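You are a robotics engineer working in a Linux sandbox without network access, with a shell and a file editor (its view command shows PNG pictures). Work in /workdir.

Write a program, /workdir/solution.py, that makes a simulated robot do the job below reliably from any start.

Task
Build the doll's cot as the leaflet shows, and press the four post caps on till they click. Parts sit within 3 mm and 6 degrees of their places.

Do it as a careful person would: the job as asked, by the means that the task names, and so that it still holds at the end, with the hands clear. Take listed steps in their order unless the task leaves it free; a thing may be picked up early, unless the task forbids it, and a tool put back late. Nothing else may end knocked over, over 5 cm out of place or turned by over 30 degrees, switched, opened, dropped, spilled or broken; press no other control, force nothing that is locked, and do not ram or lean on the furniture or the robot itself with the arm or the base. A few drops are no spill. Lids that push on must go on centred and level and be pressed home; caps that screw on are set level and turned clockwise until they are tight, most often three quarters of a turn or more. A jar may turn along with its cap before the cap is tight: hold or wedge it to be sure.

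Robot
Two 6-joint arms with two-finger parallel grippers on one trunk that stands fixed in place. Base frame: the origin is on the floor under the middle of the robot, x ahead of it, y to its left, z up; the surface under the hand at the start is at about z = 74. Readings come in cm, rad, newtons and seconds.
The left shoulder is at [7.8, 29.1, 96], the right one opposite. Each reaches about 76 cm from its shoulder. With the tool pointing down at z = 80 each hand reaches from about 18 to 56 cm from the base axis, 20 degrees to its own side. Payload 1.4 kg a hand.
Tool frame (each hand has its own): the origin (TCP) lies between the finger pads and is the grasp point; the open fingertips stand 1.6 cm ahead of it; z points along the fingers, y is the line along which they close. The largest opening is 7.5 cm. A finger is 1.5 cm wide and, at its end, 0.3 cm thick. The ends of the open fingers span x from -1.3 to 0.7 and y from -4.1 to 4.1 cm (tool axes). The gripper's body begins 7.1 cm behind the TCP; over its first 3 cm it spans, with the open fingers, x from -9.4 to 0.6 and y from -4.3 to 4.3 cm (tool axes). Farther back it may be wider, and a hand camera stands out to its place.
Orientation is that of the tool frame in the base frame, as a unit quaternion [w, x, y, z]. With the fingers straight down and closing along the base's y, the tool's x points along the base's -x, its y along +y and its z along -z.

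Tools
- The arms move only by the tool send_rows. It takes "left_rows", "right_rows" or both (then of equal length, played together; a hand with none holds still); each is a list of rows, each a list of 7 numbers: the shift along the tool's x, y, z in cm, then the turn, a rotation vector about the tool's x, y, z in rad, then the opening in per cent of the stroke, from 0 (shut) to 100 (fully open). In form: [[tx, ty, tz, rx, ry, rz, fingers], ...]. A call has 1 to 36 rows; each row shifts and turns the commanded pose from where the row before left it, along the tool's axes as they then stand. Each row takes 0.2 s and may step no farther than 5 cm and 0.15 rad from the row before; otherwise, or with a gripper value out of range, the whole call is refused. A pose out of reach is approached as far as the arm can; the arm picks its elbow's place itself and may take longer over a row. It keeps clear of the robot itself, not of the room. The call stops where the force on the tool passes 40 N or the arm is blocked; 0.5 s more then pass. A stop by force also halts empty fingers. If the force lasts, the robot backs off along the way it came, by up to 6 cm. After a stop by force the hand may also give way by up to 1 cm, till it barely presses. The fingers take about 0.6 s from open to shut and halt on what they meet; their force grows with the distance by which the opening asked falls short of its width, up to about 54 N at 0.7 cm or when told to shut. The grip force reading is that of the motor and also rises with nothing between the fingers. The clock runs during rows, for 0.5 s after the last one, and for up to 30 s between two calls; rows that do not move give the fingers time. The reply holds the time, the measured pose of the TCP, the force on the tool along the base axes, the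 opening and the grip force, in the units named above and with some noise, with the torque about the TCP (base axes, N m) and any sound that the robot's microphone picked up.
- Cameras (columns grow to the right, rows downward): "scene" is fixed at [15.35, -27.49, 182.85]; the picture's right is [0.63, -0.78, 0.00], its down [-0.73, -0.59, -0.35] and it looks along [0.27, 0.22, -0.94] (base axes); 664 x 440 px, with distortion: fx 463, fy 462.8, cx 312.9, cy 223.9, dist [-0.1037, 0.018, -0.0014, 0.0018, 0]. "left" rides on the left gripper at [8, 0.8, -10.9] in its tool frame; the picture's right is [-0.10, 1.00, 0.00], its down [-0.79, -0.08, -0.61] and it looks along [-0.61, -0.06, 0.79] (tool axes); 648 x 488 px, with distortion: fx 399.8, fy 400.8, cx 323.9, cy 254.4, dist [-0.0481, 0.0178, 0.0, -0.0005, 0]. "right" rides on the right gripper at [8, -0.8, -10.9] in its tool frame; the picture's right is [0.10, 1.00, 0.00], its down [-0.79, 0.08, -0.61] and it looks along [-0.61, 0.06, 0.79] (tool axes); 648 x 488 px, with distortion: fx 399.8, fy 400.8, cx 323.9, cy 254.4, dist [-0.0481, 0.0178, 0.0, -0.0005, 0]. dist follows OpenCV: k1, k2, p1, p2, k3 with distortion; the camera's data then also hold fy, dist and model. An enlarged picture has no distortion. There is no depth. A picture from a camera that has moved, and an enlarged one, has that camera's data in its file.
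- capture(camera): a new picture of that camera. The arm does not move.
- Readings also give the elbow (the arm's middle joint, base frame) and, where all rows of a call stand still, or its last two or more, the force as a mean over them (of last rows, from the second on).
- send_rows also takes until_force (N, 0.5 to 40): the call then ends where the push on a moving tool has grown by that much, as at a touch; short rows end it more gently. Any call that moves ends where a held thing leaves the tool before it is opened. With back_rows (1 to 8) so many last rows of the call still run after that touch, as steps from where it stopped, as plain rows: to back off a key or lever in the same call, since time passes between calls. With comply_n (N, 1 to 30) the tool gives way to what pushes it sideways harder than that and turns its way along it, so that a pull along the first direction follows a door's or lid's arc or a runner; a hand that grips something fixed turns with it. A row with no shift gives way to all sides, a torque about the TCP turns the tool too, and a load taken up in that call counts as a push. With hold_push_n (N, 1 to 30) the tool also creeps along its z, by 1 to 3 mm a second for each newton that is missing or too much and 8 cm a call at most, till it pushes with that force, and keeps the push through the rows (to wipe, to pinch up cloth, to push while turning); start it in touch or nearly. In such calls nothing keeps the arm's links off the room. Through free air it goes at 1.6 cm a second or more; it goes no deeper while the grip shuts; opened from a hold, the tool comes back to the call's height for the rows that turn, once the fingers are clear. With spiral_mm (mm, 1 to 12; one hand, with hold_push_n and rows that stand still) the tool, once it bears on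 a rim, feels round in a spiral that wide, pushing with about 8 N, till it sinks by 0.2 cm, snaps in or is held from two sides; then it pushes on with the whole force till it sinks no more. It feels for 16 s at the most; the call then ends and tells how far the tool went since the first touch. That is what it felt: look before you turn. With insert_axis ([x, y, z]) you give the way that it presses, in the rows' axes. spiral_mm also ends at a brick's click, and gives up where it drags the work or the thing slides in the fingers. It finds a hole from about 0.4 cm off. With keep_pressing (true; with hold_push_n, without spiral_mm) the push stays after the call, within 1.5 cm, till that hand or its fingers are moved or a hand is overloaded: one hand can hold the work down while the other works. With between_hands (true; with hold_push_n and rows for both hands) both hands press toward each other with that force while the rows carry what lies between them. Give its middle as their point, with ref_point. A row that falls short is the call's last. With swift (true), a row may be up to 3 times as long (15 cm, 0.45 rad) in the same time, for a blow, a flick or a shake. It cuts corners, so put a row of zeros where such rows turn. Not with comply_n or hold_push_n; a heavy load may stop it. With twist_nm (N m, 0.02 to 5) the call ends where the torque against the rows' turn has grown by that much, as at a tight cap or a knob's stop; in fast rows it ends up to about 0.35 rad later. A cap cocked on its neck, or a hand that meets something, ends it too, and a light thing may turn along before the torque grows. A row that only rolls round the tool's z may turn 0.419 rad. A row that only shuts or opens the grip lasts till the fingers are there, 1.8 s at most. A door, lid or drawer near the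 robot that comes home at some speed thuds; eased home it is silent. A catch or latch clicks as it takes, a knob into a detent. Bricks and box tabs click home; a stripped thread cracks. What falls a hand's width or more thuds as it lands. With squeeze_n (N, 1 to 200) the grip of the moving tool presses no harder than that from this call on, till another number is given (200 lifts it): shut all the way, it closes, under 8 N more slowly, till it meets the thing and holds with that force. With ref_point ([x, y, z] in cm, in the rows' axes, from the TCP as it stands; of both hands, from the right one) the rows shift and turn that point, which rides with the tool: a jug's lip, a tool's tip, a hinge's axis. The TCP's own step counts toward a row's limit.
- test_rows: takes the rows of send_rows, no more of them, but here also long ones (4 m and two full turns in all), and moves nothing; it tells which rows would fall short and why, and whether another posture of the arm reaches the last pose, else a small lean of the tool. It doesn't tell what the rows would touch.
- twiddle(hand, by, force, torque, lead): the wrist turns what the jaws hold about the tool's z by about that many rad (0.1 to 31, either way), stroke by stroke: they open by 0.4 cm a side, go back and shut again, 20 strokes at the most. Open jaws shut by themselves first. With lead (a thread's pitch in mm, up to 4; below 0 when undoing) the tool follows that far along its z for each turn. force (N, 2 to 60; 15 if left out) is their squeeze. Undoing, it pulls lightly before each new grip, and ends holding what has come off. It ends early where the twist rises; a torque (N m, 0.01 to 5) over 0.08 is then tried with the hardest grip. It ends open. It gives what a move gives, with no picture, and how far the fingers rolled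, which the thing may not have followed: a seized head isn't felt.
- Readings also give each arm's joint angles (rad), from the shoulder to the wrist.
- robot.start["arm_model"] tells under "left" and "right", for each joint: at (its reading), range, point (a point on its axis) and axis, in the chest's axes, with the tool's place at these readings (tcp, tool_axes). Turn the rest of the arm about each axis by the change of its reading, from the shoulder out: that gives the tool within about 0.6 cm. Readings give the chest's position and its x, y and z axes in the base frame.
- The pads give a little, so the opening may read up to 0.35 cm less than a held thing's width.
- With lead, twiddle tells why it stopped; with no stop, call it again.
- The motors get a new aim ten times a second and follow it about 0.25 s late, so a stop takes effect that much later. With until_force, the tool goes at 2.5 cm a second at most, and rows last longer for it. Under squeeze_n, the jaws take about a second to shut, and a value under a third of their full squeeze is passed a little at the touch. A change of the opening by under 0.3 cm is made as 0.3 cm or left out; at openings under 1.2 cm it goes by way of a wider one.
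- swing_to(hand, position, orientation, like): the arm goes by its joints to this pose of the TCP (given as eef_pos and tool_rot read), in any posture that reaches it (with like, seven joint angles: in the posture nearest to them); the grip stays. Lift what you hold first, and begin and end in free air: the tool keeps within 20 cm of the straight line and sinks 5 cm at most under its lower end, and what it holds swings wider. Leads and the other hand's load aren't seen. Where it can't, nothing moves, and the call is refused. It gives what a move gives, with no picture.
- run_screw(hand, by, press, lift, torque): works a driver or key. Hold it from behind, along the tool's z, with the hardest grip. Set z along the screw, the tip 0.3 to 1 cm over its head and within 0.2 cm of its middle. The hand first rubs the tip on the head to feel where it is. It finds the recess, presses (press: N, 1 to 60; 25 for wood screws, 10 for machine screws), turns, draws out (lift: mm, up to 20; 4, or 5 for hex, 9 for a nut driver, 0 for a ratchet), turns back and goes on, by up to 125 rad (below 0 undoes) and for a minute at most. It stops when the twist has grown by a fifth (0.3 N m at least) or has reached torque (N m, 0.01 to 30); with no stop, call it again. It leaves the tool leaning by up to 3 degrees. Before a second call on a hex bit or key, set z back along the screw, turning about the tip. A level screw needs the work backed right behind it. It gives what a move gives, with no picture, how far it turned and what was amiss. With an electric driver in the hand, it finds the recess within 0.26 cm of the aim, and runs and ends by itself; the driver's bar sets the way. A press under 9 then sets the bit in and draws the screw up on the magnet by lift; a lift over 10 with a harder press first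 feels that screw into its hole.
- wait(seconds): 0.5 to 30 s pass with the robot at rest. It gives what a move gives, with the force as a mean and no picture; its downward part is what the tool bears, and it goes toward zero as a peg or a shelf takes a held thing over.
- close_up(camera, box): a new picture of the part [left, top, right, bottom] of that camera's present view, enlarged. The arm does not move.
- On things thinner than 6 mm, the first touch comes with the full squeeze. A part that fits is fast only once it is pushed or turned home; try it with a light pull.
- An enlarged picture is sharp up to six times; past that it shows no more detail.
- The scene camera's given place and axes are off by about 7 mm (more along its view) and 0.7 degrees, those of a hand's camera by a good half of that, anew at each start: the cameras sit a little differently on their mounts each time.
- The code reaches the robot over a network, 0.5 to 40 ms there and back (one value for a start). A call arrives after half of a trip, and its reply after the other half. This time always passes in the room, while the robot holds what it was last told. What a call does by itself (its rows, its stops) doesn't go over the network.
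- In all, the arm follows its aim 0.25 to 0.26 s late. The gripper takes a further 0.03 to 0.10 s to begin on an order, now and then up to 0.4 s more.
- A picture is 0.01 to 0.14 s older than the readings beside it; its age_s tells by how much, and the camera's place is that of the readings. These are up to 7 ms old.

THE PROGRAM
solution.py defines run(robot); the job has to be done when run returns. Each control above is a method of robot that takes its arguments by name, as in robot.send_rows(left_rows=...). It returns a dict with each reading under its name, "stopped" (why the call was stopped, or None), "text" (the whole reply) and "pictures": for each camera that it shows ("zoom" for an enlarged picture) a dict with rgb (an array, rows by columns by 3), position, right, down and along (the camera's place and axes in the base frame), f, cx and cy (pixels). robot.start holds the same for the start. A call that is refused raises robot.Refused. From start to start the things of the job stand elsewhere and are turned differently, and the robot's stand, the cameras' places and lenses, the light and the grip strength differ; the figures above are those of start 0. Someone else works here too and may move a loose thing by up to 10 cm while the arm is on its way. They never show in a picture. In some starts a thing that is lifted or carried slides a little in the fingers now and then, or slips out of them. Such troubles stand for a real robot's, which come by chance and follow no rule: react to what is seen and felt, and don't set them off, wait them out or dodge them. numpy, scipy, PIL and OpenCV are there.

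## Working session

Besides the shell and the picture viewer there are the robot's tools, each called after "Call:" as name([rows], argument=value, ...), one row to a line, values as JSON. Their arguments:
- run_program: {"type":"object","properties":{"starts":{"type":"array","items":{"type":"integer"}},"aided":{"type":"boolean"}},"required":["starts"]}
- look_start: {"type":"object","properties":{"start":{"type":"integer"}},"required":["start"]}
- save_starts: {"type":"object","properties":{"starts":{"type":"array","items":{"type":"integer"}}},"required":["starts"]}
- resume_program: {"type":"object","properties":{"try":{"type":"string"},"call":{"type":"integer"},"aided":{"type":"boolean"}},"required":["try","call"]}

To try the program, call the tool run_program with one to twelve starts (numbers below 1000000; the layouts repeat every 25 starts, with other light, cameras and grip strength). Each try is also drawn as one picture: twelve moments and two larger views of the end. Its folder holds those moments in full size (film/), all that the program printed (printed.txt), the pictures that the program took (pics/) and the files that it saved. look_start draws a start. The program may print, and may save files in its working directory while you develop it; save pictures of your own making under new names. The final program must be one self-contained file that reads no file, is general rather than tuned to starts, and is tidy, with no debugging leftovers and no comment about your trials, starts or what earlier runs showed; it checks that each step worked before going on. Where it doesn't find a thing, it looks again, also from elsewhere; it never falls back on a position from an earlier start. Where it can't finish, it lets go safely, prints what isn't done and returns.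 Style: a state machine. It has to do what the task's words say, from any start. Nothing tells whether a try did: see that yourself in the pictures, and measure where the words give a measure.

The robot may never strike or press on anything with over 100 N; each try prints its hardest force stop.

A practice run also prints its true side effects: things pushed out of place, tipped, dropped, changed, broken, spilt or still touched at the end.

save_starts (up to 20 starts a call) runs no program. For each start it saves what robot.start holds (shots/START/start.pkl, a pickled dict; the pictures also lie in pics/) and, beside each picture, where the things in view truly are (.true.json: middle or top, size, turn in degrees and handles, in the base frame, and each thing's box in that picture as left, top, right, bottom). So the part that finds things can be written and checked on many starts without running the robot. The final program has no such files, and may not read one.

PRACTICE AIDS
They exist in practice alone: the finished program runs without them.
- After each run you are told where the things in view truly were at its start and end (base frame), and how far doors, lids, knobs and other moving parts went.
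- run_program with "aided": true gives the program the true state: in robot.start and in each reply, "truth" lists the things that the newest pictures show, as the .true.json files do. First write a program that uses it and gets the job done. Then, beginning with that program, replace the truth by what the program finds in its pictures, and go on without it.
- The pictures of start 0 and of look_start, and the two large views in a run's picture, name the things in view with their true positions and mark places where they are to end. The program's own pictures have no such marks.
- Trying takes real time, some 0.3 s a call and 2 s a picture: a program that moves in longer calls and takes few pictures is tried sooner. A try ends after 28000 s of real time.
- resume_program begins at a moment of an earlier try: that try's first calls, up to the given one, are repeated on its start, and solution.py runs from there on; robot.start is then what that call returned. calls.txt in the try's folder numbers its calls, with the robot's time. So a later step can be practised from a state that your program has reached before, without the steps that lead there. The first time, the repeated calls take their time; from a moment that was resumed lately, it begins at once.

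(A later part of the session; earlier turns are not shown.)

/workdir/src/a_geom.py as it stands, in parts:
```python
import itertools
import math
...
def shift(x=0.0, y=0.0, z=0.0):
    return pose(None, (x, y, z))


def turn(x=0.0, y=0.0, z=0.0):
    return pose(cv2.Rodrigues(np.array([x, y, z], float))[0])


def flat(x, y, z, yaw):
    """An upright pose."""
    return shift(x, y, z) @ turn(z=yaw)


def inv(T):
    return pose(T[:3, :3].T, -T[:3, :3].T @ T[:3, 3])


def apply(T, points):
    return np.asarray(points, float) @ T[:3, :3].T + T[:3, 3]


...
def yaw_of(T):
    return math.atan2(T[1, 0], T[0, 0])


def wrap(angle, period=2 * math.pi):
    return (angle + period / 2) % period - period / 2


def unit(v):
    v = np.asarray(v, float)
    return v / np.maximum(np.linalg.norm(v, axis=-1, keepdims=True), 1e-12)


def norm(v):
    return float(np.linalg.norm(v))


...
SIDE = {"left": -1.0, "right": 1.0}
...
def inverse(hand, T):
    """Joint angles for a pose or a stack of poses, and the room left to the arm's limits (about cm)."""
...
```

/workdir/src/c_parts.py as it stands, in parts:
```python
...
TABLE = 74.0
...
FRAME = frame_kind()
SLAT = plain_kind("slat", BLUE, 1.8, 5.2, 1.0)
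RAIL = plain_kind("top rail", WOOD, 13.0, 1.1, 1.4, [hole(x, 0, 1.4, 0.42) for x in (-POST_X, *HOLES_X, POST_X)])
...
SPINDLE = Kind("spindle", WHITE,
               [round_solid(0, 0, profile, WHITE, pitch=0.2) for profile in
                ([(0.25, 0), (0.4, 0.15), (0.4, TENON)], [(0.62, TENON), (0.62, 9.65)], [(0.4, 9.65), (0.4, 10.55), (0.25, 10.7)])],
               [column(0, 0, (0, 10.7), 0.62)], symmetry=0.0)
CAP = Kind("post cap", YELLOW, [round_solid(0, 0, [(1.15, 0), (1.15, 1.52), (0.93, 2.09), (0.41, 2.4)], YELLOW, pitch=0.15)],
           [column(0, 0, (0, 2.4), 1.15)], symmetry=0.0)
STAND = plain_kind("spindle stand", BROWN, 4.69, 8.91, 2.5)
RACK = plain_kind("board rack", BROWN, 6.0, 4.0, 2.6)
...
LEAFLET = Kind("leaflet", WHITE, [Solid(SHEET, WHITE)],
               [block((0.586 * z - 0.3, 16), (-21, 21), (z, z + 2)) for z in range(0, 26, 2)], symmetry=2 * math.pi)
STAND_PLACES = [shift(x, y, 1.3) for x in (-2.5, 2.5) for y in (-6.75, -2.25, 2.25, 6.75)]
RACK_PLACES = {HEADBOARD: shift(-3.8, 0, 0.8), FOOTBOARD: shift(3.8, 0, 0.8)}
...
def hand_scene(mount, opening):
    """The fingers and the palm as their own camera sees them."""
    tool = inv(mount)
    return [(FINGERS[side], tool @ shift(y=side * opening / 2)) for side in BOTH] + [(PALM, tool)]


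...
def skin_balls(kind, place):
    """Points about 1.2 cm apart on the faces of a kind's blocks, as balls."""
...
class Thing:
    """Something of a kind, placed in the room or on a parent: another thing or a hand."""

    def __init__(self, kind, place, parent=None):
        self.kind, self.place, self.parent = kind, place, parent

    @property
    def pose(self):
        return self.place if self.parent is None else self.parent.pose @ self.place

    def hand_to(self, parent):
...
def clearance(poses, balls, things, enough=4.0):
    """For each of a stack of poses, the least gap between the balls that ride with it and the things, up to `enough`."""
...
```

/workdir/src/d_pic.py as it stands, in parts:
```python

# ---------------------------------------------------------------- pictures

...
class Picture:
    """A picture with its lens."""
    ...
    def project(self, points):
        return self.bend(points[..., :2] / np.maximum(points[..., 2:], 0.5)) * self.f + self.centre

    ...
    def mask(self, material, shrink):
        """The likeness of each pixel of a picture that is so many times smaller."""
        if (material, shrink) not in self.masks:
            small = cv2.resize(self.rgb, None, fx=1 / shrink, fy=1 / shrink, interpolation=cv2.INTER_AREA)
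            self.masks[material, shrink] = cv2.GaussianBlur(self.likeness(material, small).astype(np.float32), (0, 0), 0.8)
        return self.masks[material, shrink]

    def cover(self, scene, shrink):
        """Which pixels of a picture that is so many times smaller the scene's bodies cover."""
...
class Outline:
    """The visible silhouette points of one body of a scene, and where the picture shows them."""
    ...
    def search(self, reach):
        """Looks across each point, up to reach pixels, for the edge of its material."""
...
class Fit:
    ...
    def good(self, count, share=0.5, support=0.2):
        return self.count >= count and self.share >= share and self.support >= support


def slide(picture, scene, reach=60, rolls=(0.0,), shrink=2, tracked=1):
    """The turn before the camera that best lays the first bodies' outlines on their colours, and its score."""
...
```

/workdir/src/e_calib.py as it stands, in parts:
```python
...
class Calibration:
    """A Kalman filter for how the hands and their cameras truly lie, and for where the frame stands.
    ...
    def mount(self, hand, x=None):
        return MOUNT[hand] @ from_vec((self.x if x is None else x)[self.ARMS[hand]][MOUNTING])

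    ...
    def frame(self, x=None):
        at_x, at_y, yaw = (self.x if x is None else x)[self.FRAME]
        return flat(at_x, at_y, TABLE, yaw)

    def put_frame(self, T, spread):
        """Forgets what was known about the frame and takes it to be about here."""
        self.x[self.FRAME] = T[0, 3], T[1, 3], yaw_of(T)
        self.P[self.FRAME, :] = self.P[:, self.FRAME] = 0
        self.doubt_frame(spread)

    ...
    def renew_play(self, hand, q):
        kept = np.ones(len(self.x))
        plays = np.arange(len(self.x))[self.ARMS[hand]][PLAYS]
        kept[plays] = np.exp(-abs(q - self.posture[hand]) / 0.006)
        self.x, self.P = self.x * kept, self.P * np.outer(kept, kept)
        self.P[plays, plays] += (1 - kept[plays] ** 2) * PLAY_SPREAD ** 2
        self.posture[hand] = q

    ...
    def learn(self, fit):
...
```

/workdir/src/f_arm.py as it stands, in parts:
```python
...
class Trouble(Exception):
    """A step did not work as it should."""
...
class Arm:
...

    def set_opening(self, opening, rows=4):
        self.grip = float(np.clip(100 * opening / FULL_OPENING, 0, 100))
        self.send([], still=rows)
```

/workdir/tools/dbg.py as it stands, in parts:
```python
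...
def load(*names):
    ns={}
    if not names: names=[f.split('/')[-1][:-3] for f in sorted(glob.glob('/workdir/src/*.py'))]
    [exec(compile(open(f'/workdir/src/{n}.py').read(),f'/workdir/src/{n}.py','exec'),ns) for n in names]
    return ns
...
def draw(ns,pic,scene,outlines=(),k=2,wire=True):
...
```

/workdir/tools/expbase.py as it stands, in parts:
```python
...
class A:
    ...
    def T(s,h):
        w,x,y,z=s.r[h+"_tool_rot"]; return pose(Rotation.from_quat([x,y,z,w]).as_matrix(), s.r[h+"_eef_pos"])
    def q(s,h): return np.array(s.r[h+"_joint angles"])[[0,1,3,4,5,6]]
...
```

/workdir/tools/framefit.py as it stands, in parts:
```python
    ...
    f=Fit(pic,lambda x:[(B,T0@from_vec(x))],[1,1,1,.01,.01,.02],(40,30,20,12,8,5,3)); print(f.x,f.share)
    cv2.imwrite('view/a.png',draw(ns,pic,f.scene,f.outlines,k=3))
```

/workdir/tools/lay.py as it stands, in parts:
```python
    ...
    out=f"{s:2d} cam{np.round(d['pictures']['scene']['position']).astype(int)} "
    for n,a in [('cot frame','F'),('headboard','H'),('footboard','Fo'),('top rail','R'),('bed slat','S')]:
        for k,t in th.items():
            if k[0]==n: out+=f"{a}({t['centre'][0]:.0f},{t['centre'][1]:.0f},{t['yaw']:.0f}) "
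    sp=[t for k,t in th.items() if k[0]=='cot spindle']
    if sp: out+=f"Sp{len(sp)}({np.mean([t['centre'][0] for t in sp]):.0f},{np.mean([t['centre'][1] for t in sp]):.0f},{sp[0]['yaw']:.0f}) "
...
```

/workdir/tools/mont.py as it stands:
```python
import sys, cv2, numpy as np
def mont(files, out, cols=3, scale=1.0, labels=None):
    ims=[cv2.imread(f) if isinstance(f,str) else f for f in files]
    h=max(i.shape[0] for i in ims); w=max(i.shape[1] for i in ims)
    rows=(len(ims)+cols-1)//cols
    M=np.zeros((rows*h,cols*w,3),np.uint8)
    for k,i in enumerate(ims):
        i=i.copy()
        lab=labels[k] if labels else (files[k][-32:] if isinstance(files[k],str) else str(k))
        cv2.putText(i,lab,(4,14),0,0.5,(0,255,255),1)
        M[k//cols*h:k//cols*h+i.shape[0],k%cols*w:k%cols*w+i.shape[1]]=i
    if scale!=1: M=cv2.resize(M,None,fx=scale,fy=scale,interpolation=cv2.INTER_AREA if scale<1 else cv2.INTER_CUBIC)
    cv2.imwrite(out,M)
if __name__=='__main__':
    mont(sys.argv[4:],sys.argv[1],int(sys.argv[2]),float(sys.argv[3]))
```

```bash
cd /workdir && python3 - <<'E'
s=open('src/c_parts.py').read()
s=s.replace('''    def __init__(self, kind, place, parent=None):
        self.kind, self.place, self.parent = kind, place, parent

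    @property
    def pose(self):
        return self.place if self.parent is None else self.parent.pose @ self.place
''','''    def __init__(self, kind, place=None, parent=None):
        self.kind, self.place, self.parent = kind, place, parent

    @property
    def pose(self):
        return self.place if self.parent is None else self.parent.pose @ self.place

    @property
    def root(self):
        """The thing that it stands on or in, else itself."""
        return self.parent if isinstance(self.parent, Thing) else self
''')
open('src/c_parts.py','w').write(s)
E
cat > src/g_sight.py <<'E'


# ---------------------------------------------------------------- finding things

ON_TABLE = np.array([2.0, 2.0, 0.12, 0.006, 0.006, 0.2])  # how freely a thing on the table is fitted
FRAME_FLOOR = [0.02] * 3 + [0.001] * 3
FINGER_FLOOR = [0.03, 0.03, 0.04, 0.01, 0.01, 0.01]


def nudged(T, x):
    """The pose shifted along, and turned about, the room's axes."""
    return shift(*(T[:3, 3] + x[:3])) @ turn(*x[3:]) @ pose(T[:3, :3])


class View:
    """A picture from a hand's camera, with the readings of that moment."""

    def __init__(self, calibration, hand, q, opening, picture):
        self.calibration, self.hand, self.q, self.opening, self.picture = calibration, hand, q, opening, picture

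    @property
    def camera(self):
        return self.calibration.camera(self.hand, self.q)

    def fingers(self):
        return hand_scene(self.calibration.mount(self.hand), self.opening)

    def scene(self, things):
        back = inv(self.camera)
        return [(thing.kind.body, back @ thing.pose) for thing in things] + self.fingers()

    def ground(self, rays, height):
        """Where rays of the camera meet a level plane, and how far off that is."""
        camera = self.camera
        rays = rays @ camera[:3, :3].T
        distance = (height - camera[2, 3]) / np.minimum(rays[..., 2], -0.05)
        return camera[:3, 3] + rays * distance[..., None], distance


class Sight:
    """The kit's things and where the pictures show them. A thing whose root has no place is not found yet."""

    def __init__(self, link, calibration):
        self.link, self.calibration, self.greys = link, calibration, {hand: [] for hand in SIDE}
        self.frame, stand, rack = Thing(FRAME), Thing(STAND), Thing(RACK)
        self.kit = [self.frame, Thing(LEAFLET), *(Thing(kind) for kind in [RAIL] * 2 + [SLAT] * 3 + [CAP] * 4), stand, rack]
        self.kit += [Thing(SPINDLE, place, stand) for place in STAND_PLACES]
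        self.kit += [Thing(kind, place, rack) for kind, place in RACK_PLACES.items()]

    def known(self, but=()):
        return [thing for thing in self.kit if thing.root.place is not None and thing not in but]

    def missing(self):
        return [thing for thing in self.kit if thing.place is None]

    def group(self, root):
        return [root] + [thing for thing in self.kit if thing.parent is root]

    def look(self, arm):
        greys = self.greys[arm.hand]
        picture = Picture(self.link.robot.capture(camera=arm.hand)["pictures"][arm.hand])
        if len(greys) < 7:
            greys.append(picture.grey)
        picture.grey = np.median(greys, axis=0)
        return View(self.calibration, arm.hand, arm.q, arm.opening, picture)

    # ---- the camera's seat on the hand

    def learn_mount(self, views):
        """Finds the open fingers in the mean of some views, where all else is blurred."""
        hand, calibration, picture = views[0].hand, self.calibration, copy.copy(views[0].picture)
        picture.rgb = np.mean([view.picture.rgb for view in views], axis=0)
        tool = inv(calibration.mount(hand))

        def scene_at(T):
            return hand_scene(inv(T), views[0].opening)

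        scene = scene_at(tool)
        outlines = [Outline(picture, scene, i) for i in range(2)]
        points = np.vstack([apply(scene[o.index][1], o.points) for o in outlines])[::2]
        across = np.vstack([o.across for o in outlines])[::2].astype(np.float32)
        shifts = np.array(list(itertools.product(*[np.arange(-0.8, 0.81, 0.06)] * 2, np.arange(-1.05, 1.1, 0.15))))
        pixels, dark = picture.project(points + shifts[:, None]).astype(np.float32), picture.mask(METAL, 1)
        inner, outer = (cv2.remap(dark, pixels + d * across, None, cv2.INTER_LINEAR) for d in (-2, 2))
        first = shift(*shifts[np.tanh(2 * (inner - outer)).mean(1).argmax()]) @ tool
        fit = calibration.fit(picture, lambda x: inv(calibration.mount(hand, x)), scene_at, FINGER_FLOOR, (5, 3, 2), first, 2)
        if not fit.good(100, 0.4, 0.1):
            raise Trouble(f"the {hand} camera does not show its fingers")
        calibration.learn(fit)

    # ---- the frame

    def fit_frame(self, view, first):
        calibration, others = self.calibration, self.known(but=[self.frame])
        held = view.scene([thing for thing in others if isinstance(thing.parent, Arm)])
        around = [(thing.kind.body, inv(self.frame.pose) @ thing.pose) for thing in others if not isinstance(thing.parent, Arm)]
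        return calibration.fit(view.picture, lambda x: inv(calibration.camera(view.hand, view.q, x)) @ calibration.frame(x),
                               lambda T: [(FRAME.body, T)] + [(body, T @ place) for body, place in around] + held,
                               FRAME_FLOOR, (10, 6, 3, 2), first)

    def frame_guesses(self, view, wide):
        """Poses of the frame before the camera, the likeliest first, and whether the frame would have moved."""
        if self.frame.place is not None:
            yield None, False
            scene = view.scene([self.frame] + self.known(but=[self.frame]))
            first = slide(view.picture, scene, rolls=np.linspace(-0.08, 0.08, 5))[0] @ scene[0][1]
            yield first, False
            yield first, True
        if wide:
            for T in self.guesses(view, self.frame):
                scene = [(FRAME.body, inv(view.camera) @ T)] + view.fingers()
                yield slide(view.picture, scene, 20, np.linspace(-0.1, 0.1, 7))[0] @ scene[0][1], True

    def sight_frame(self, view, wide=False):
        """Finds the frame in a view and learns from it. Returns the fit, or None."""
        calibration, was = self.calibration, self.frame.place
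        calibration.renew_play(view.hand, view.q)
        before = calibration.x.copy(), calibration.P.copy()
        for first, moved in self.frame_guesses(view, wide):
            if moved:
                T = view.camera @ first
                if was is not None and abs(wrap(yaw_of(T) - yaw_of(was))) > math.pi / 2:
                    first, T = first @ turn(z=math.pi), T @ turn(z=math.pi)
                calibration.put_frame(T, 3.0)
                self.frame.place = calibration.frame()
            fit = self.fit_frame(view, first)
            if fit.good(200 if moved else 100, 0.55 if moved else 0.5) and norm(fit.x) < 6:
                calibration.learn(fit)
                self.frame.place = calibration.frame()
                return fit
            (calibration.x, calibration.P), self.frame.place = (v.copy() for v in before), was
        return None

    # ---- loose things

    def seeds(self, view, root):
        """Places on the table where a view shows the thing's colour and nothing known accounts for it."""
        kind, picture = root.kind, view.picture
        if kind is LEAFLET:
            return [self.frame.pose[:2, 3] + [behind, 0] for behind in (16, 26, 36)], 10.0
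        free = ~picture.cover(view.scene(self.known(but=self.group(root))), 4)
        v, u = np.nonzero((picture.mask(kind.material, 4)[:free.shape[0], :free.shape[1]] > 0.6) & free)
        level = TABLE + min(kind.height / 2, 5)
        points, distance = view.ground(picture.rays(4 * np.c_[u, v] + 1.5), level)
        area = (4 / picture.f[0]) ** 2 * distance ** 3 / (view.camera[2, 3] - level)
        cell, seeds = max(3.0, 0.6 * kind.half.max()), []
        cells = np.floor(points[:, :2] / cell)
        for one in np.unique(cells[(distance < 85) & (points[:, 0] > 8)], axis=0):
            inside = (cells == one).all(1)
            if area[inside].sum() > min(0.5 * kind.half.prod(), 0.12 * cell ** 2):
                seeds.append((area[inside].sum(), points[inside, :2].mean(0)))
        return [seed for _, seed in sorted(seeds, key=lambda s: -s[0])[:24]], cell

    def guesses(self, view, root):
        """Poses at which the thing's outline lies on its colours, best first."""
        members = [(thing.kind.body, np.eye(4) if thing is root else thing.place) for thing in self.group(root)]
        members, back, fingers = members[:1] if root is self.frame else members, inv(view.camera), view.fingers()
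        kind, middle = root.kind, np.array([0, 0, min(root.kind.height / 2, 5)])
        period = 2 * math.pi if kind is RACK else kind.symmetry
        yaws = np.linspace(-0.3, 0.3, 9) if kind is LEAFLET else np.arange(0, period + 0.01, min(1.7 / kind.half.max(), 0.3))

        def slid(T, reach):
            was = apply(back @ T, middle)
            M, score = slide(view.picture, [(body, back @ T @ place) for body, place in members] + fingers,
                             view.picture.f[0] * reach / norm(was), shrink=4, tracked=len(members))
            return score, flat(*view.ground(unit(apply(M, was)), TABLE + middle[2])[0][:2], TABLE, yaw_of(T))

        seeds, reach = self.seeds(view, root)
        found = []
        for seed in seeds:
            T = max((slid(flat(*seed, TABLE, yaw), reach) for yaw in yaws), key=lambda guess: guess[0])[1]
            found.append(max((slid(T @ turn(z=d), 2.0) for d in (-0.08, -0.04, 0, 0.04, 0.08)), key=lambda guess: guess[0]))
        return [T for score, T in sorted(found, key=lambda guess: -guess[0])[:4] if score > 0.2]

    def fit_loose(self, view, root, reaches=(10, 6, 3, 2)):
        """Fits a thing on the table, with all that stands in it."""
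        group, back, start = self.group(root), inv(view.camera), root.pose
        members = [(thing.kind.body, inv(start) @ thing.pose) for thing in group]
        rest = view.scene(self.known(but=group))

        def scene_of(x):
            T = back @ nudged(start, x)
            return [(body, T @ place) for body, place in members] + rest

        fit = Fit(view.picture, scene_of, ON_TABLE, reaches, len(members))
        fit.pose = nudged(start, fit.x)
        return fit

    def agreement(self, views, root):
        """The share of the thing's outline that all the views confirm."""
        group = self.group(root)
        scenes = [(view.picture, view.scene(group + self.known(but=group))) for view in views]
        found = np.concatenate([Outline(picture, scene, i, most=100).search(3).found
                                for picture, scene in scenes for i in range(len(group))])
        return found.sum() / (len(found) + 10)

    def find(self, root, views):
        """Searches the views for a thing that has no place."""
        for view in views:
            for T in self.guesses(view, root):
                root.place = T
                fit = self.fit_loose(view, root)
                root.place = fit.pose
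                others = self.known(but=self.group(root))
                if (fit.good(30, 0.35 if root.kind is LEAFLET else 0.6) and self.agreement(views, root) > 0.45
                        and clearance(fit.pose, skin_balls(root.kind, np.eye(4)), others)[0] > -0.8):
                    return True
            root.place = None
        return False
E
sed -i 's/^import itertools/import copy\nimport itertools/' src/a_geom.py
cat > /tmp/t2.py <<'E'
import sys,time; sys.path.insert(0,'tools')
from dbg import *
ns=load(); globals().update(ns)
run=sys.argv[1]
log=pickle.load(open(f'runs/{run}/log.pkl','rb')); truth=log[0]['truth']
cal=Calibration(); S=Sight(None,cal)
def mk(e):
    r=e['r']; h=e['cam']; w,x,y,z=r[h+"_tool_rot"]; q=inverse(h,pose(Rotation.from_quat([x,y,z,w]).as_matrix(), r[h+"_eef_pos"]))[0]
    return View(cal,h,q,r[h+'_opening'],Picture(e['pic']))
for h in SIDE:
    S.learn_mount([mk(e) for e in log if e['tag']=='fingers' and e['cam']==h and e['box'] is None and e['r'][h+'_opening']>7]); print(cal.x[cal.ARMS[h]][MOUNTING])
V=[mk(e) for e in [e for e in log if e['tag']=='frame' and e['box'] is None][::5]]; del log
for v in V:
    t=time.time(); f=S.sight_frame(v,wide=S.frame.place is None)
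    print(v.hand,f and (f.count,round(f.share,2),round(f.support,2),round(norm(f.x),1)),cal.x[42:],round(time.time()-t,1),end=' | ')
print(); print([ (t['centre'],t['yaw']) for t in truth if t['name']=='cot frame'])
for th in S.missing():
    t=time.time(); ok=S.find(th,V[::-1]); print(th.kind.name,ok and (th.pose[:3,3].round(1),round(np.degrees(yaw_of(th.pose))),round(S.agreement(V,th),2)),round(time.time()-t,1))
print([(t['name'][:9],t['centre'][:2]) for t in truth if t['name'] not in('cot frame','cot spindle')])
mont([draw(ns,v.picture,v.scene(S.known()),k=1) for v in V[1::4]],'view/a.png',2)
E
python3 /tmp/t2.py 008_start24
```

```text
[-0.174 -0.226  0.267  0.001 -0.002 -0.   ]
[-0.094 -0.479  1.001  0.002 -0.001  0.001]
left (646, np.float64(0.95), np.float64(0.91), 3.0) [ 41.004 -19.659   1.598] 4.0 | left (749, np.float64(0.89), np.float64(0.81), 2.0) [ 40.617 -19.77    1.572] 0.1 | left (740, np.float64(0.9), np.float64(0.84), 1.7) [ 40.695 -19.719   1.573] 0.1 | left (597, np.float64(0.9), np.float64(0.77), 1.6) [ 40.701 -19.644   1.573] 0.1 | left (674, np.float64(0.91), np.float64(0.83), 2.7) [ 40.645 -19.587   1.574] 0.1 | left (693, np.float64(0.94), np.float64(0.87), 1.3) [ 40.664 -19.533   1.575] 0.1 | left (707, np.float64(0.91), np.float64(0.85), 0.9) [ 40.672 -19.498   1.577] 0.1 | left (675, np.float64(0.91), np.float64(0.82), 2.0) [ 40.549 -19.504   1.574] 0.1 | right (784, np.float64(0.95), np.float64(0.89), 1.1) [ 41.104 -19.132   1.585] 0.1 | right (682, np.float64(0.94), np.float64(0.82), 1.3) [ 41.08  -19.127   1.584] 0.1 | right (660, np.float64(0.95), np.float64(0.89), 1.2) [ 41.098 -19.119   1.585] 0.1 | right (603, np.float64(0.94), np.float64(0.84), 2.1) [ 41.036 -19.139   1.583] 0.1 | right (764, np.float64(0.9), np.float64(0.79), 2.0) [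 41.012 -19.15    1.583] 0.1 | right (624, np.float64(0.96), np.float64(0.73), 2.6) [ 41.117 -19.085   1.585] 0.1 | right (584, np.float64(0.94), np.float64(0.46), 2.5) [ 41.184 -19.022   1.586] 0.1 | 
[([41.5, -19.5, 82.0], -90.0)]
leaflet (array([ 66.2, -17.3,  74. ]), -1, np.float64(0.75)) 0.2
top rail (array([ 31.6, -47.5,  74. ]), 91, np.float64(0.76)) 2.6
top rail (array([ 31.7, -52. ,  74. ]), 91, np.float64(0.66)) 2.4
slat (array([ 23.7, -23.5,  74. ]), 154, np.float64(0.97)) 0.2
slat (array([ 62.1, -47.3,  74. ]), 110, np.float64(0.91)) 0.4
slat (array([ 47.1, -56.9,  74. ]), 131, np.float64(0.85)) 0.2
post cap (array([26.8, -6.9, 74. ]), 5, np.float64(0.93)) 0.1
post cap (array([ 52.8, -19.8,  74. ]), 5, np.float64(0.89)) 0.1
post cap (array([21.9, -9.6, 74. ]), -1, np.float64(0.94)) 0.1
post cap (array([34.7, -2.3, 74. ]), 0, np.float64(0.85)) 0.1
spindle stand (array([31.5, 14.1, 74. ]), 35, np.float64(0.92)) 4.4
board rack (array([50.5,  5.4, 74. ]), -101, np.float64(0.92)) 0.4
[('bed slat', [23.9, -23.7]), ('bed slat', [62.3, -47.8]), ('bed slat', [47.0, -57.1]), ('headboard', [52.0, 8.4]), ('footboard', [50.4, 1.0]), ('top rail', [31.6, -47.7]), ('top rail', [37.4, -47.3])]
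```

```bash
cd /workdir; wc -l src/*.py; cat src/a_geom.py
```

```text
  154 src/a_geom.py
   77 src/b_solid.py
  194 src/c_parts.py
  224 src/d_pic.py
   83 src/e_calib.py
  141 src/f_arm.py
  209 src/g_sight.py
 1082 total
import copy
import itertools
import math

import cv2
import numpy as np
from scipy import linalg, ndimage
from scipy.spatial import ConvexHull
from scipy.spatial.transform import Rotation

# ---------------------------------------------------------------- poses


def pose(rot=None, at=(0, 0, 0)):
    """A 4 x 4 pose from a rotation matrix and a place."""
    T = np.eye(4)
    if rot is not None:
        T[:3, :3] = rot
    T[:3, 3] = at
    return T


def shift(x=0.0, y=0.0, z=0.0):
    return pose(None, (x, y, z))


def turn(x=0.0, y=0.0, z=0.0):
    return pose(cv2.Rodrigues(np.array([x, y, z], float))[0])


def flat(x, y, z, yaw):
    """An upright pose."""
    return shift(x, y, z) @ turn(z=yaw)


def inv(T):
    return pose(T[:3, :3].T, -T[:3, :3].T @ T[:3, 3])


def apply(T, points):
    return np.asarray(points, float) @ T[:3, :3].T + T[:3, 3]


def rotvec(T):
    return Rotation.from_matrix(T[:3, :3]).as_rotvec()


def to_vec(T):
    return np.r_[T[:3, 3], rotvec(T)]


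def from_vec(v):
    return shift(*v[:3]) @ turn(*v[3:6])


def yaw_of(T):
    return math.atan2(T[1, 0], T[0, 0])


def wrap(angle, period=2 * math.pi):
    return (angle + period / 2) % period - period / 2


def unit(v):
    v = np.asarray(v, float)
    return v / np.maximum(np.linalg.norm(v, axis=-1, keepdims=True), 1e-12)


def norm(v):
    return float(np.linalg.norm(v))


def between(A, B, share):
    """The pose that lies a share of the way from A to B."""
    T = A @ turn(*(share * rotvec(inv(A) @ B)))
    T[:3, 3] = A[:3, 3] + share * (B[:3, 3] - A[:3, 3])
    return T


DOWN = pose(np.diag([-1.0, 1.0, -1.0]))


def tool_pose(at, heading, pitch=0.0):
    """The tool with level jaws: its camera faces the heading, its fingers lean that way by pitch."""
    return flat(*at, heading) @ turn(y=-pitch) @ DOWN


# ---------------------------------------------------------------- the arms' build

SIDE = {"left": -1.0, "right": 1.0}
UPPER_ARM, FOREARM, FOREARM_KINK = 26.4, math.hypot(24.5, 6.0), math.atan2(6.0, 24.5)
WRIST_DROP = 7.4
WRIST_IN_TOOL = np.array([-4.4, 0.0, -16.63])
JOINT_LOW = np.array([-2.583, -1.536, 0.035, -1.536, 0.035, -2.059])
JOINT_HIGH = np.array([3.019, 2.059, 3.054, 1.536, 3.107, 2.059])


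def shoulder(hand):
    return np.array([6.0, -30.0 * SIDE[hand], 96.0])


def hinge(axis, angle, at=(0, 0, 0)):
    """A step followed by a turn about one of the three axes, for one angle or a stack of them."""
    T = np.tile(shift(*at), (*np.shape(angle), 1, 1))
    i, j = (axis + 1) % 3, (axis + 2) % 3
    T[..., i, i] = T[..., j, j] = np.cos(angle)
    T[..., j, i], T[..., i, j] = np.sin(angle), -np.sin(angle)
    return T


def chain(hand, q):
    """The six joints' points and axes, and the tool's pose, for one posture or a stack of them."""
    s, q, right_angle = SIDE[hand], np.moveaxis(np.asarray(q, float), -1, 0), math.pi / 2
    T, points, axes = np.eye(4), [], []
    for axis, sign, angle, step in ((2, s, q[0], shoulder(hand)), (1, 1, q[1], (2, 0, 0)),
                                    (1, 1, q[2] - right_angle, (0, 0, UPPER_ARM)), (1, 1, q[3] - right_angle, (24.5, 0, 6)),
                                    (0, -s, q[4] - right_angle, (0, 0, -WRIST_DROP)), (2, -s, q[5], (0, 0, 0))):
        T = T @ hinge(axis, sign * angle, step)
        points.append(T[..., :3, 3])
        axes.append(sign * T[..., :3, axis])
    return np.stack(points, -2), np.stack(axes, -2), T @ (DOWN @ shift(*-WRIST_IN_TOOL))


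def forward(hand, q):
    return chain(hand, q)[2]


def jacobian(hand, q, point):
    """The shift of a point that rides with the tool, and the tool's turn, for each joint's turn."""
    points, axes, _ = chain(hand, q)
    return np.vstack([np.cross(axes, point - points).T, axes.T])


def inverse(hand, T):
    """Joint angles for a pose or a stack of poses, and the room left to the arm's limits (about cm)."""
    s = SIDE[hand]
    R = T[..., :3, :3]
    w = T[..., :3, 3] + R @ WRIST_IN_TOOL - shoulder(hand)
    az = np.arctan2(w[..., 1], w[..., 0])
    c, n = np.cos(az)[..., None], np.sin(az)[..., None]
    M = R * [-1, 1, -1]
    m0, m1 = c * M[..., 0, :] + n * M[..., 1, :], c * M[..., 1, :] - n * M[..., 0, :]
    lean = np.arctan2(m0[..., 2], M[..., 2, 2])
    sway = -np.arcsin(np.clip(m1[..., 2], -1, 1))
    roll = np.arctan2(m1[..., 0], m1[..., 1])
    dx = np.hypot(w[..., 0], w[..., 1]) - 2 + WRIST_DROP * np.sin(lean)
    dz = w[..., 2] + WRIST_DROP * np.cos(lean)
    span = np.hypot(dx, dz)
    bend = np.arccos(np.clip((span ** 2 - UPPER_ARM ** 2 - FOREARM ** 2) / (2 * UPPER_ARM * FOREARM), -1, 1))
    q1 = np.arctan2(dx, dz) - np.arctan2(FOREARM * np.sin(bend), UPPER_ARM + FOREARM * np.cos(bend))
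    q2 = bend + FOREARM_KINK
    q = np.stack([s * az, q1, q2, lean + math.pi - q1 - q2, math.pi / 2 - s * sway, -s * roll], -1)
    room = 15 * np.minimum(q - JOINT_LOW, JOINT_HIGH - q).min(-1)
    return q, np.minimum(room, UPPER_ARM + FOREARM - span)
```

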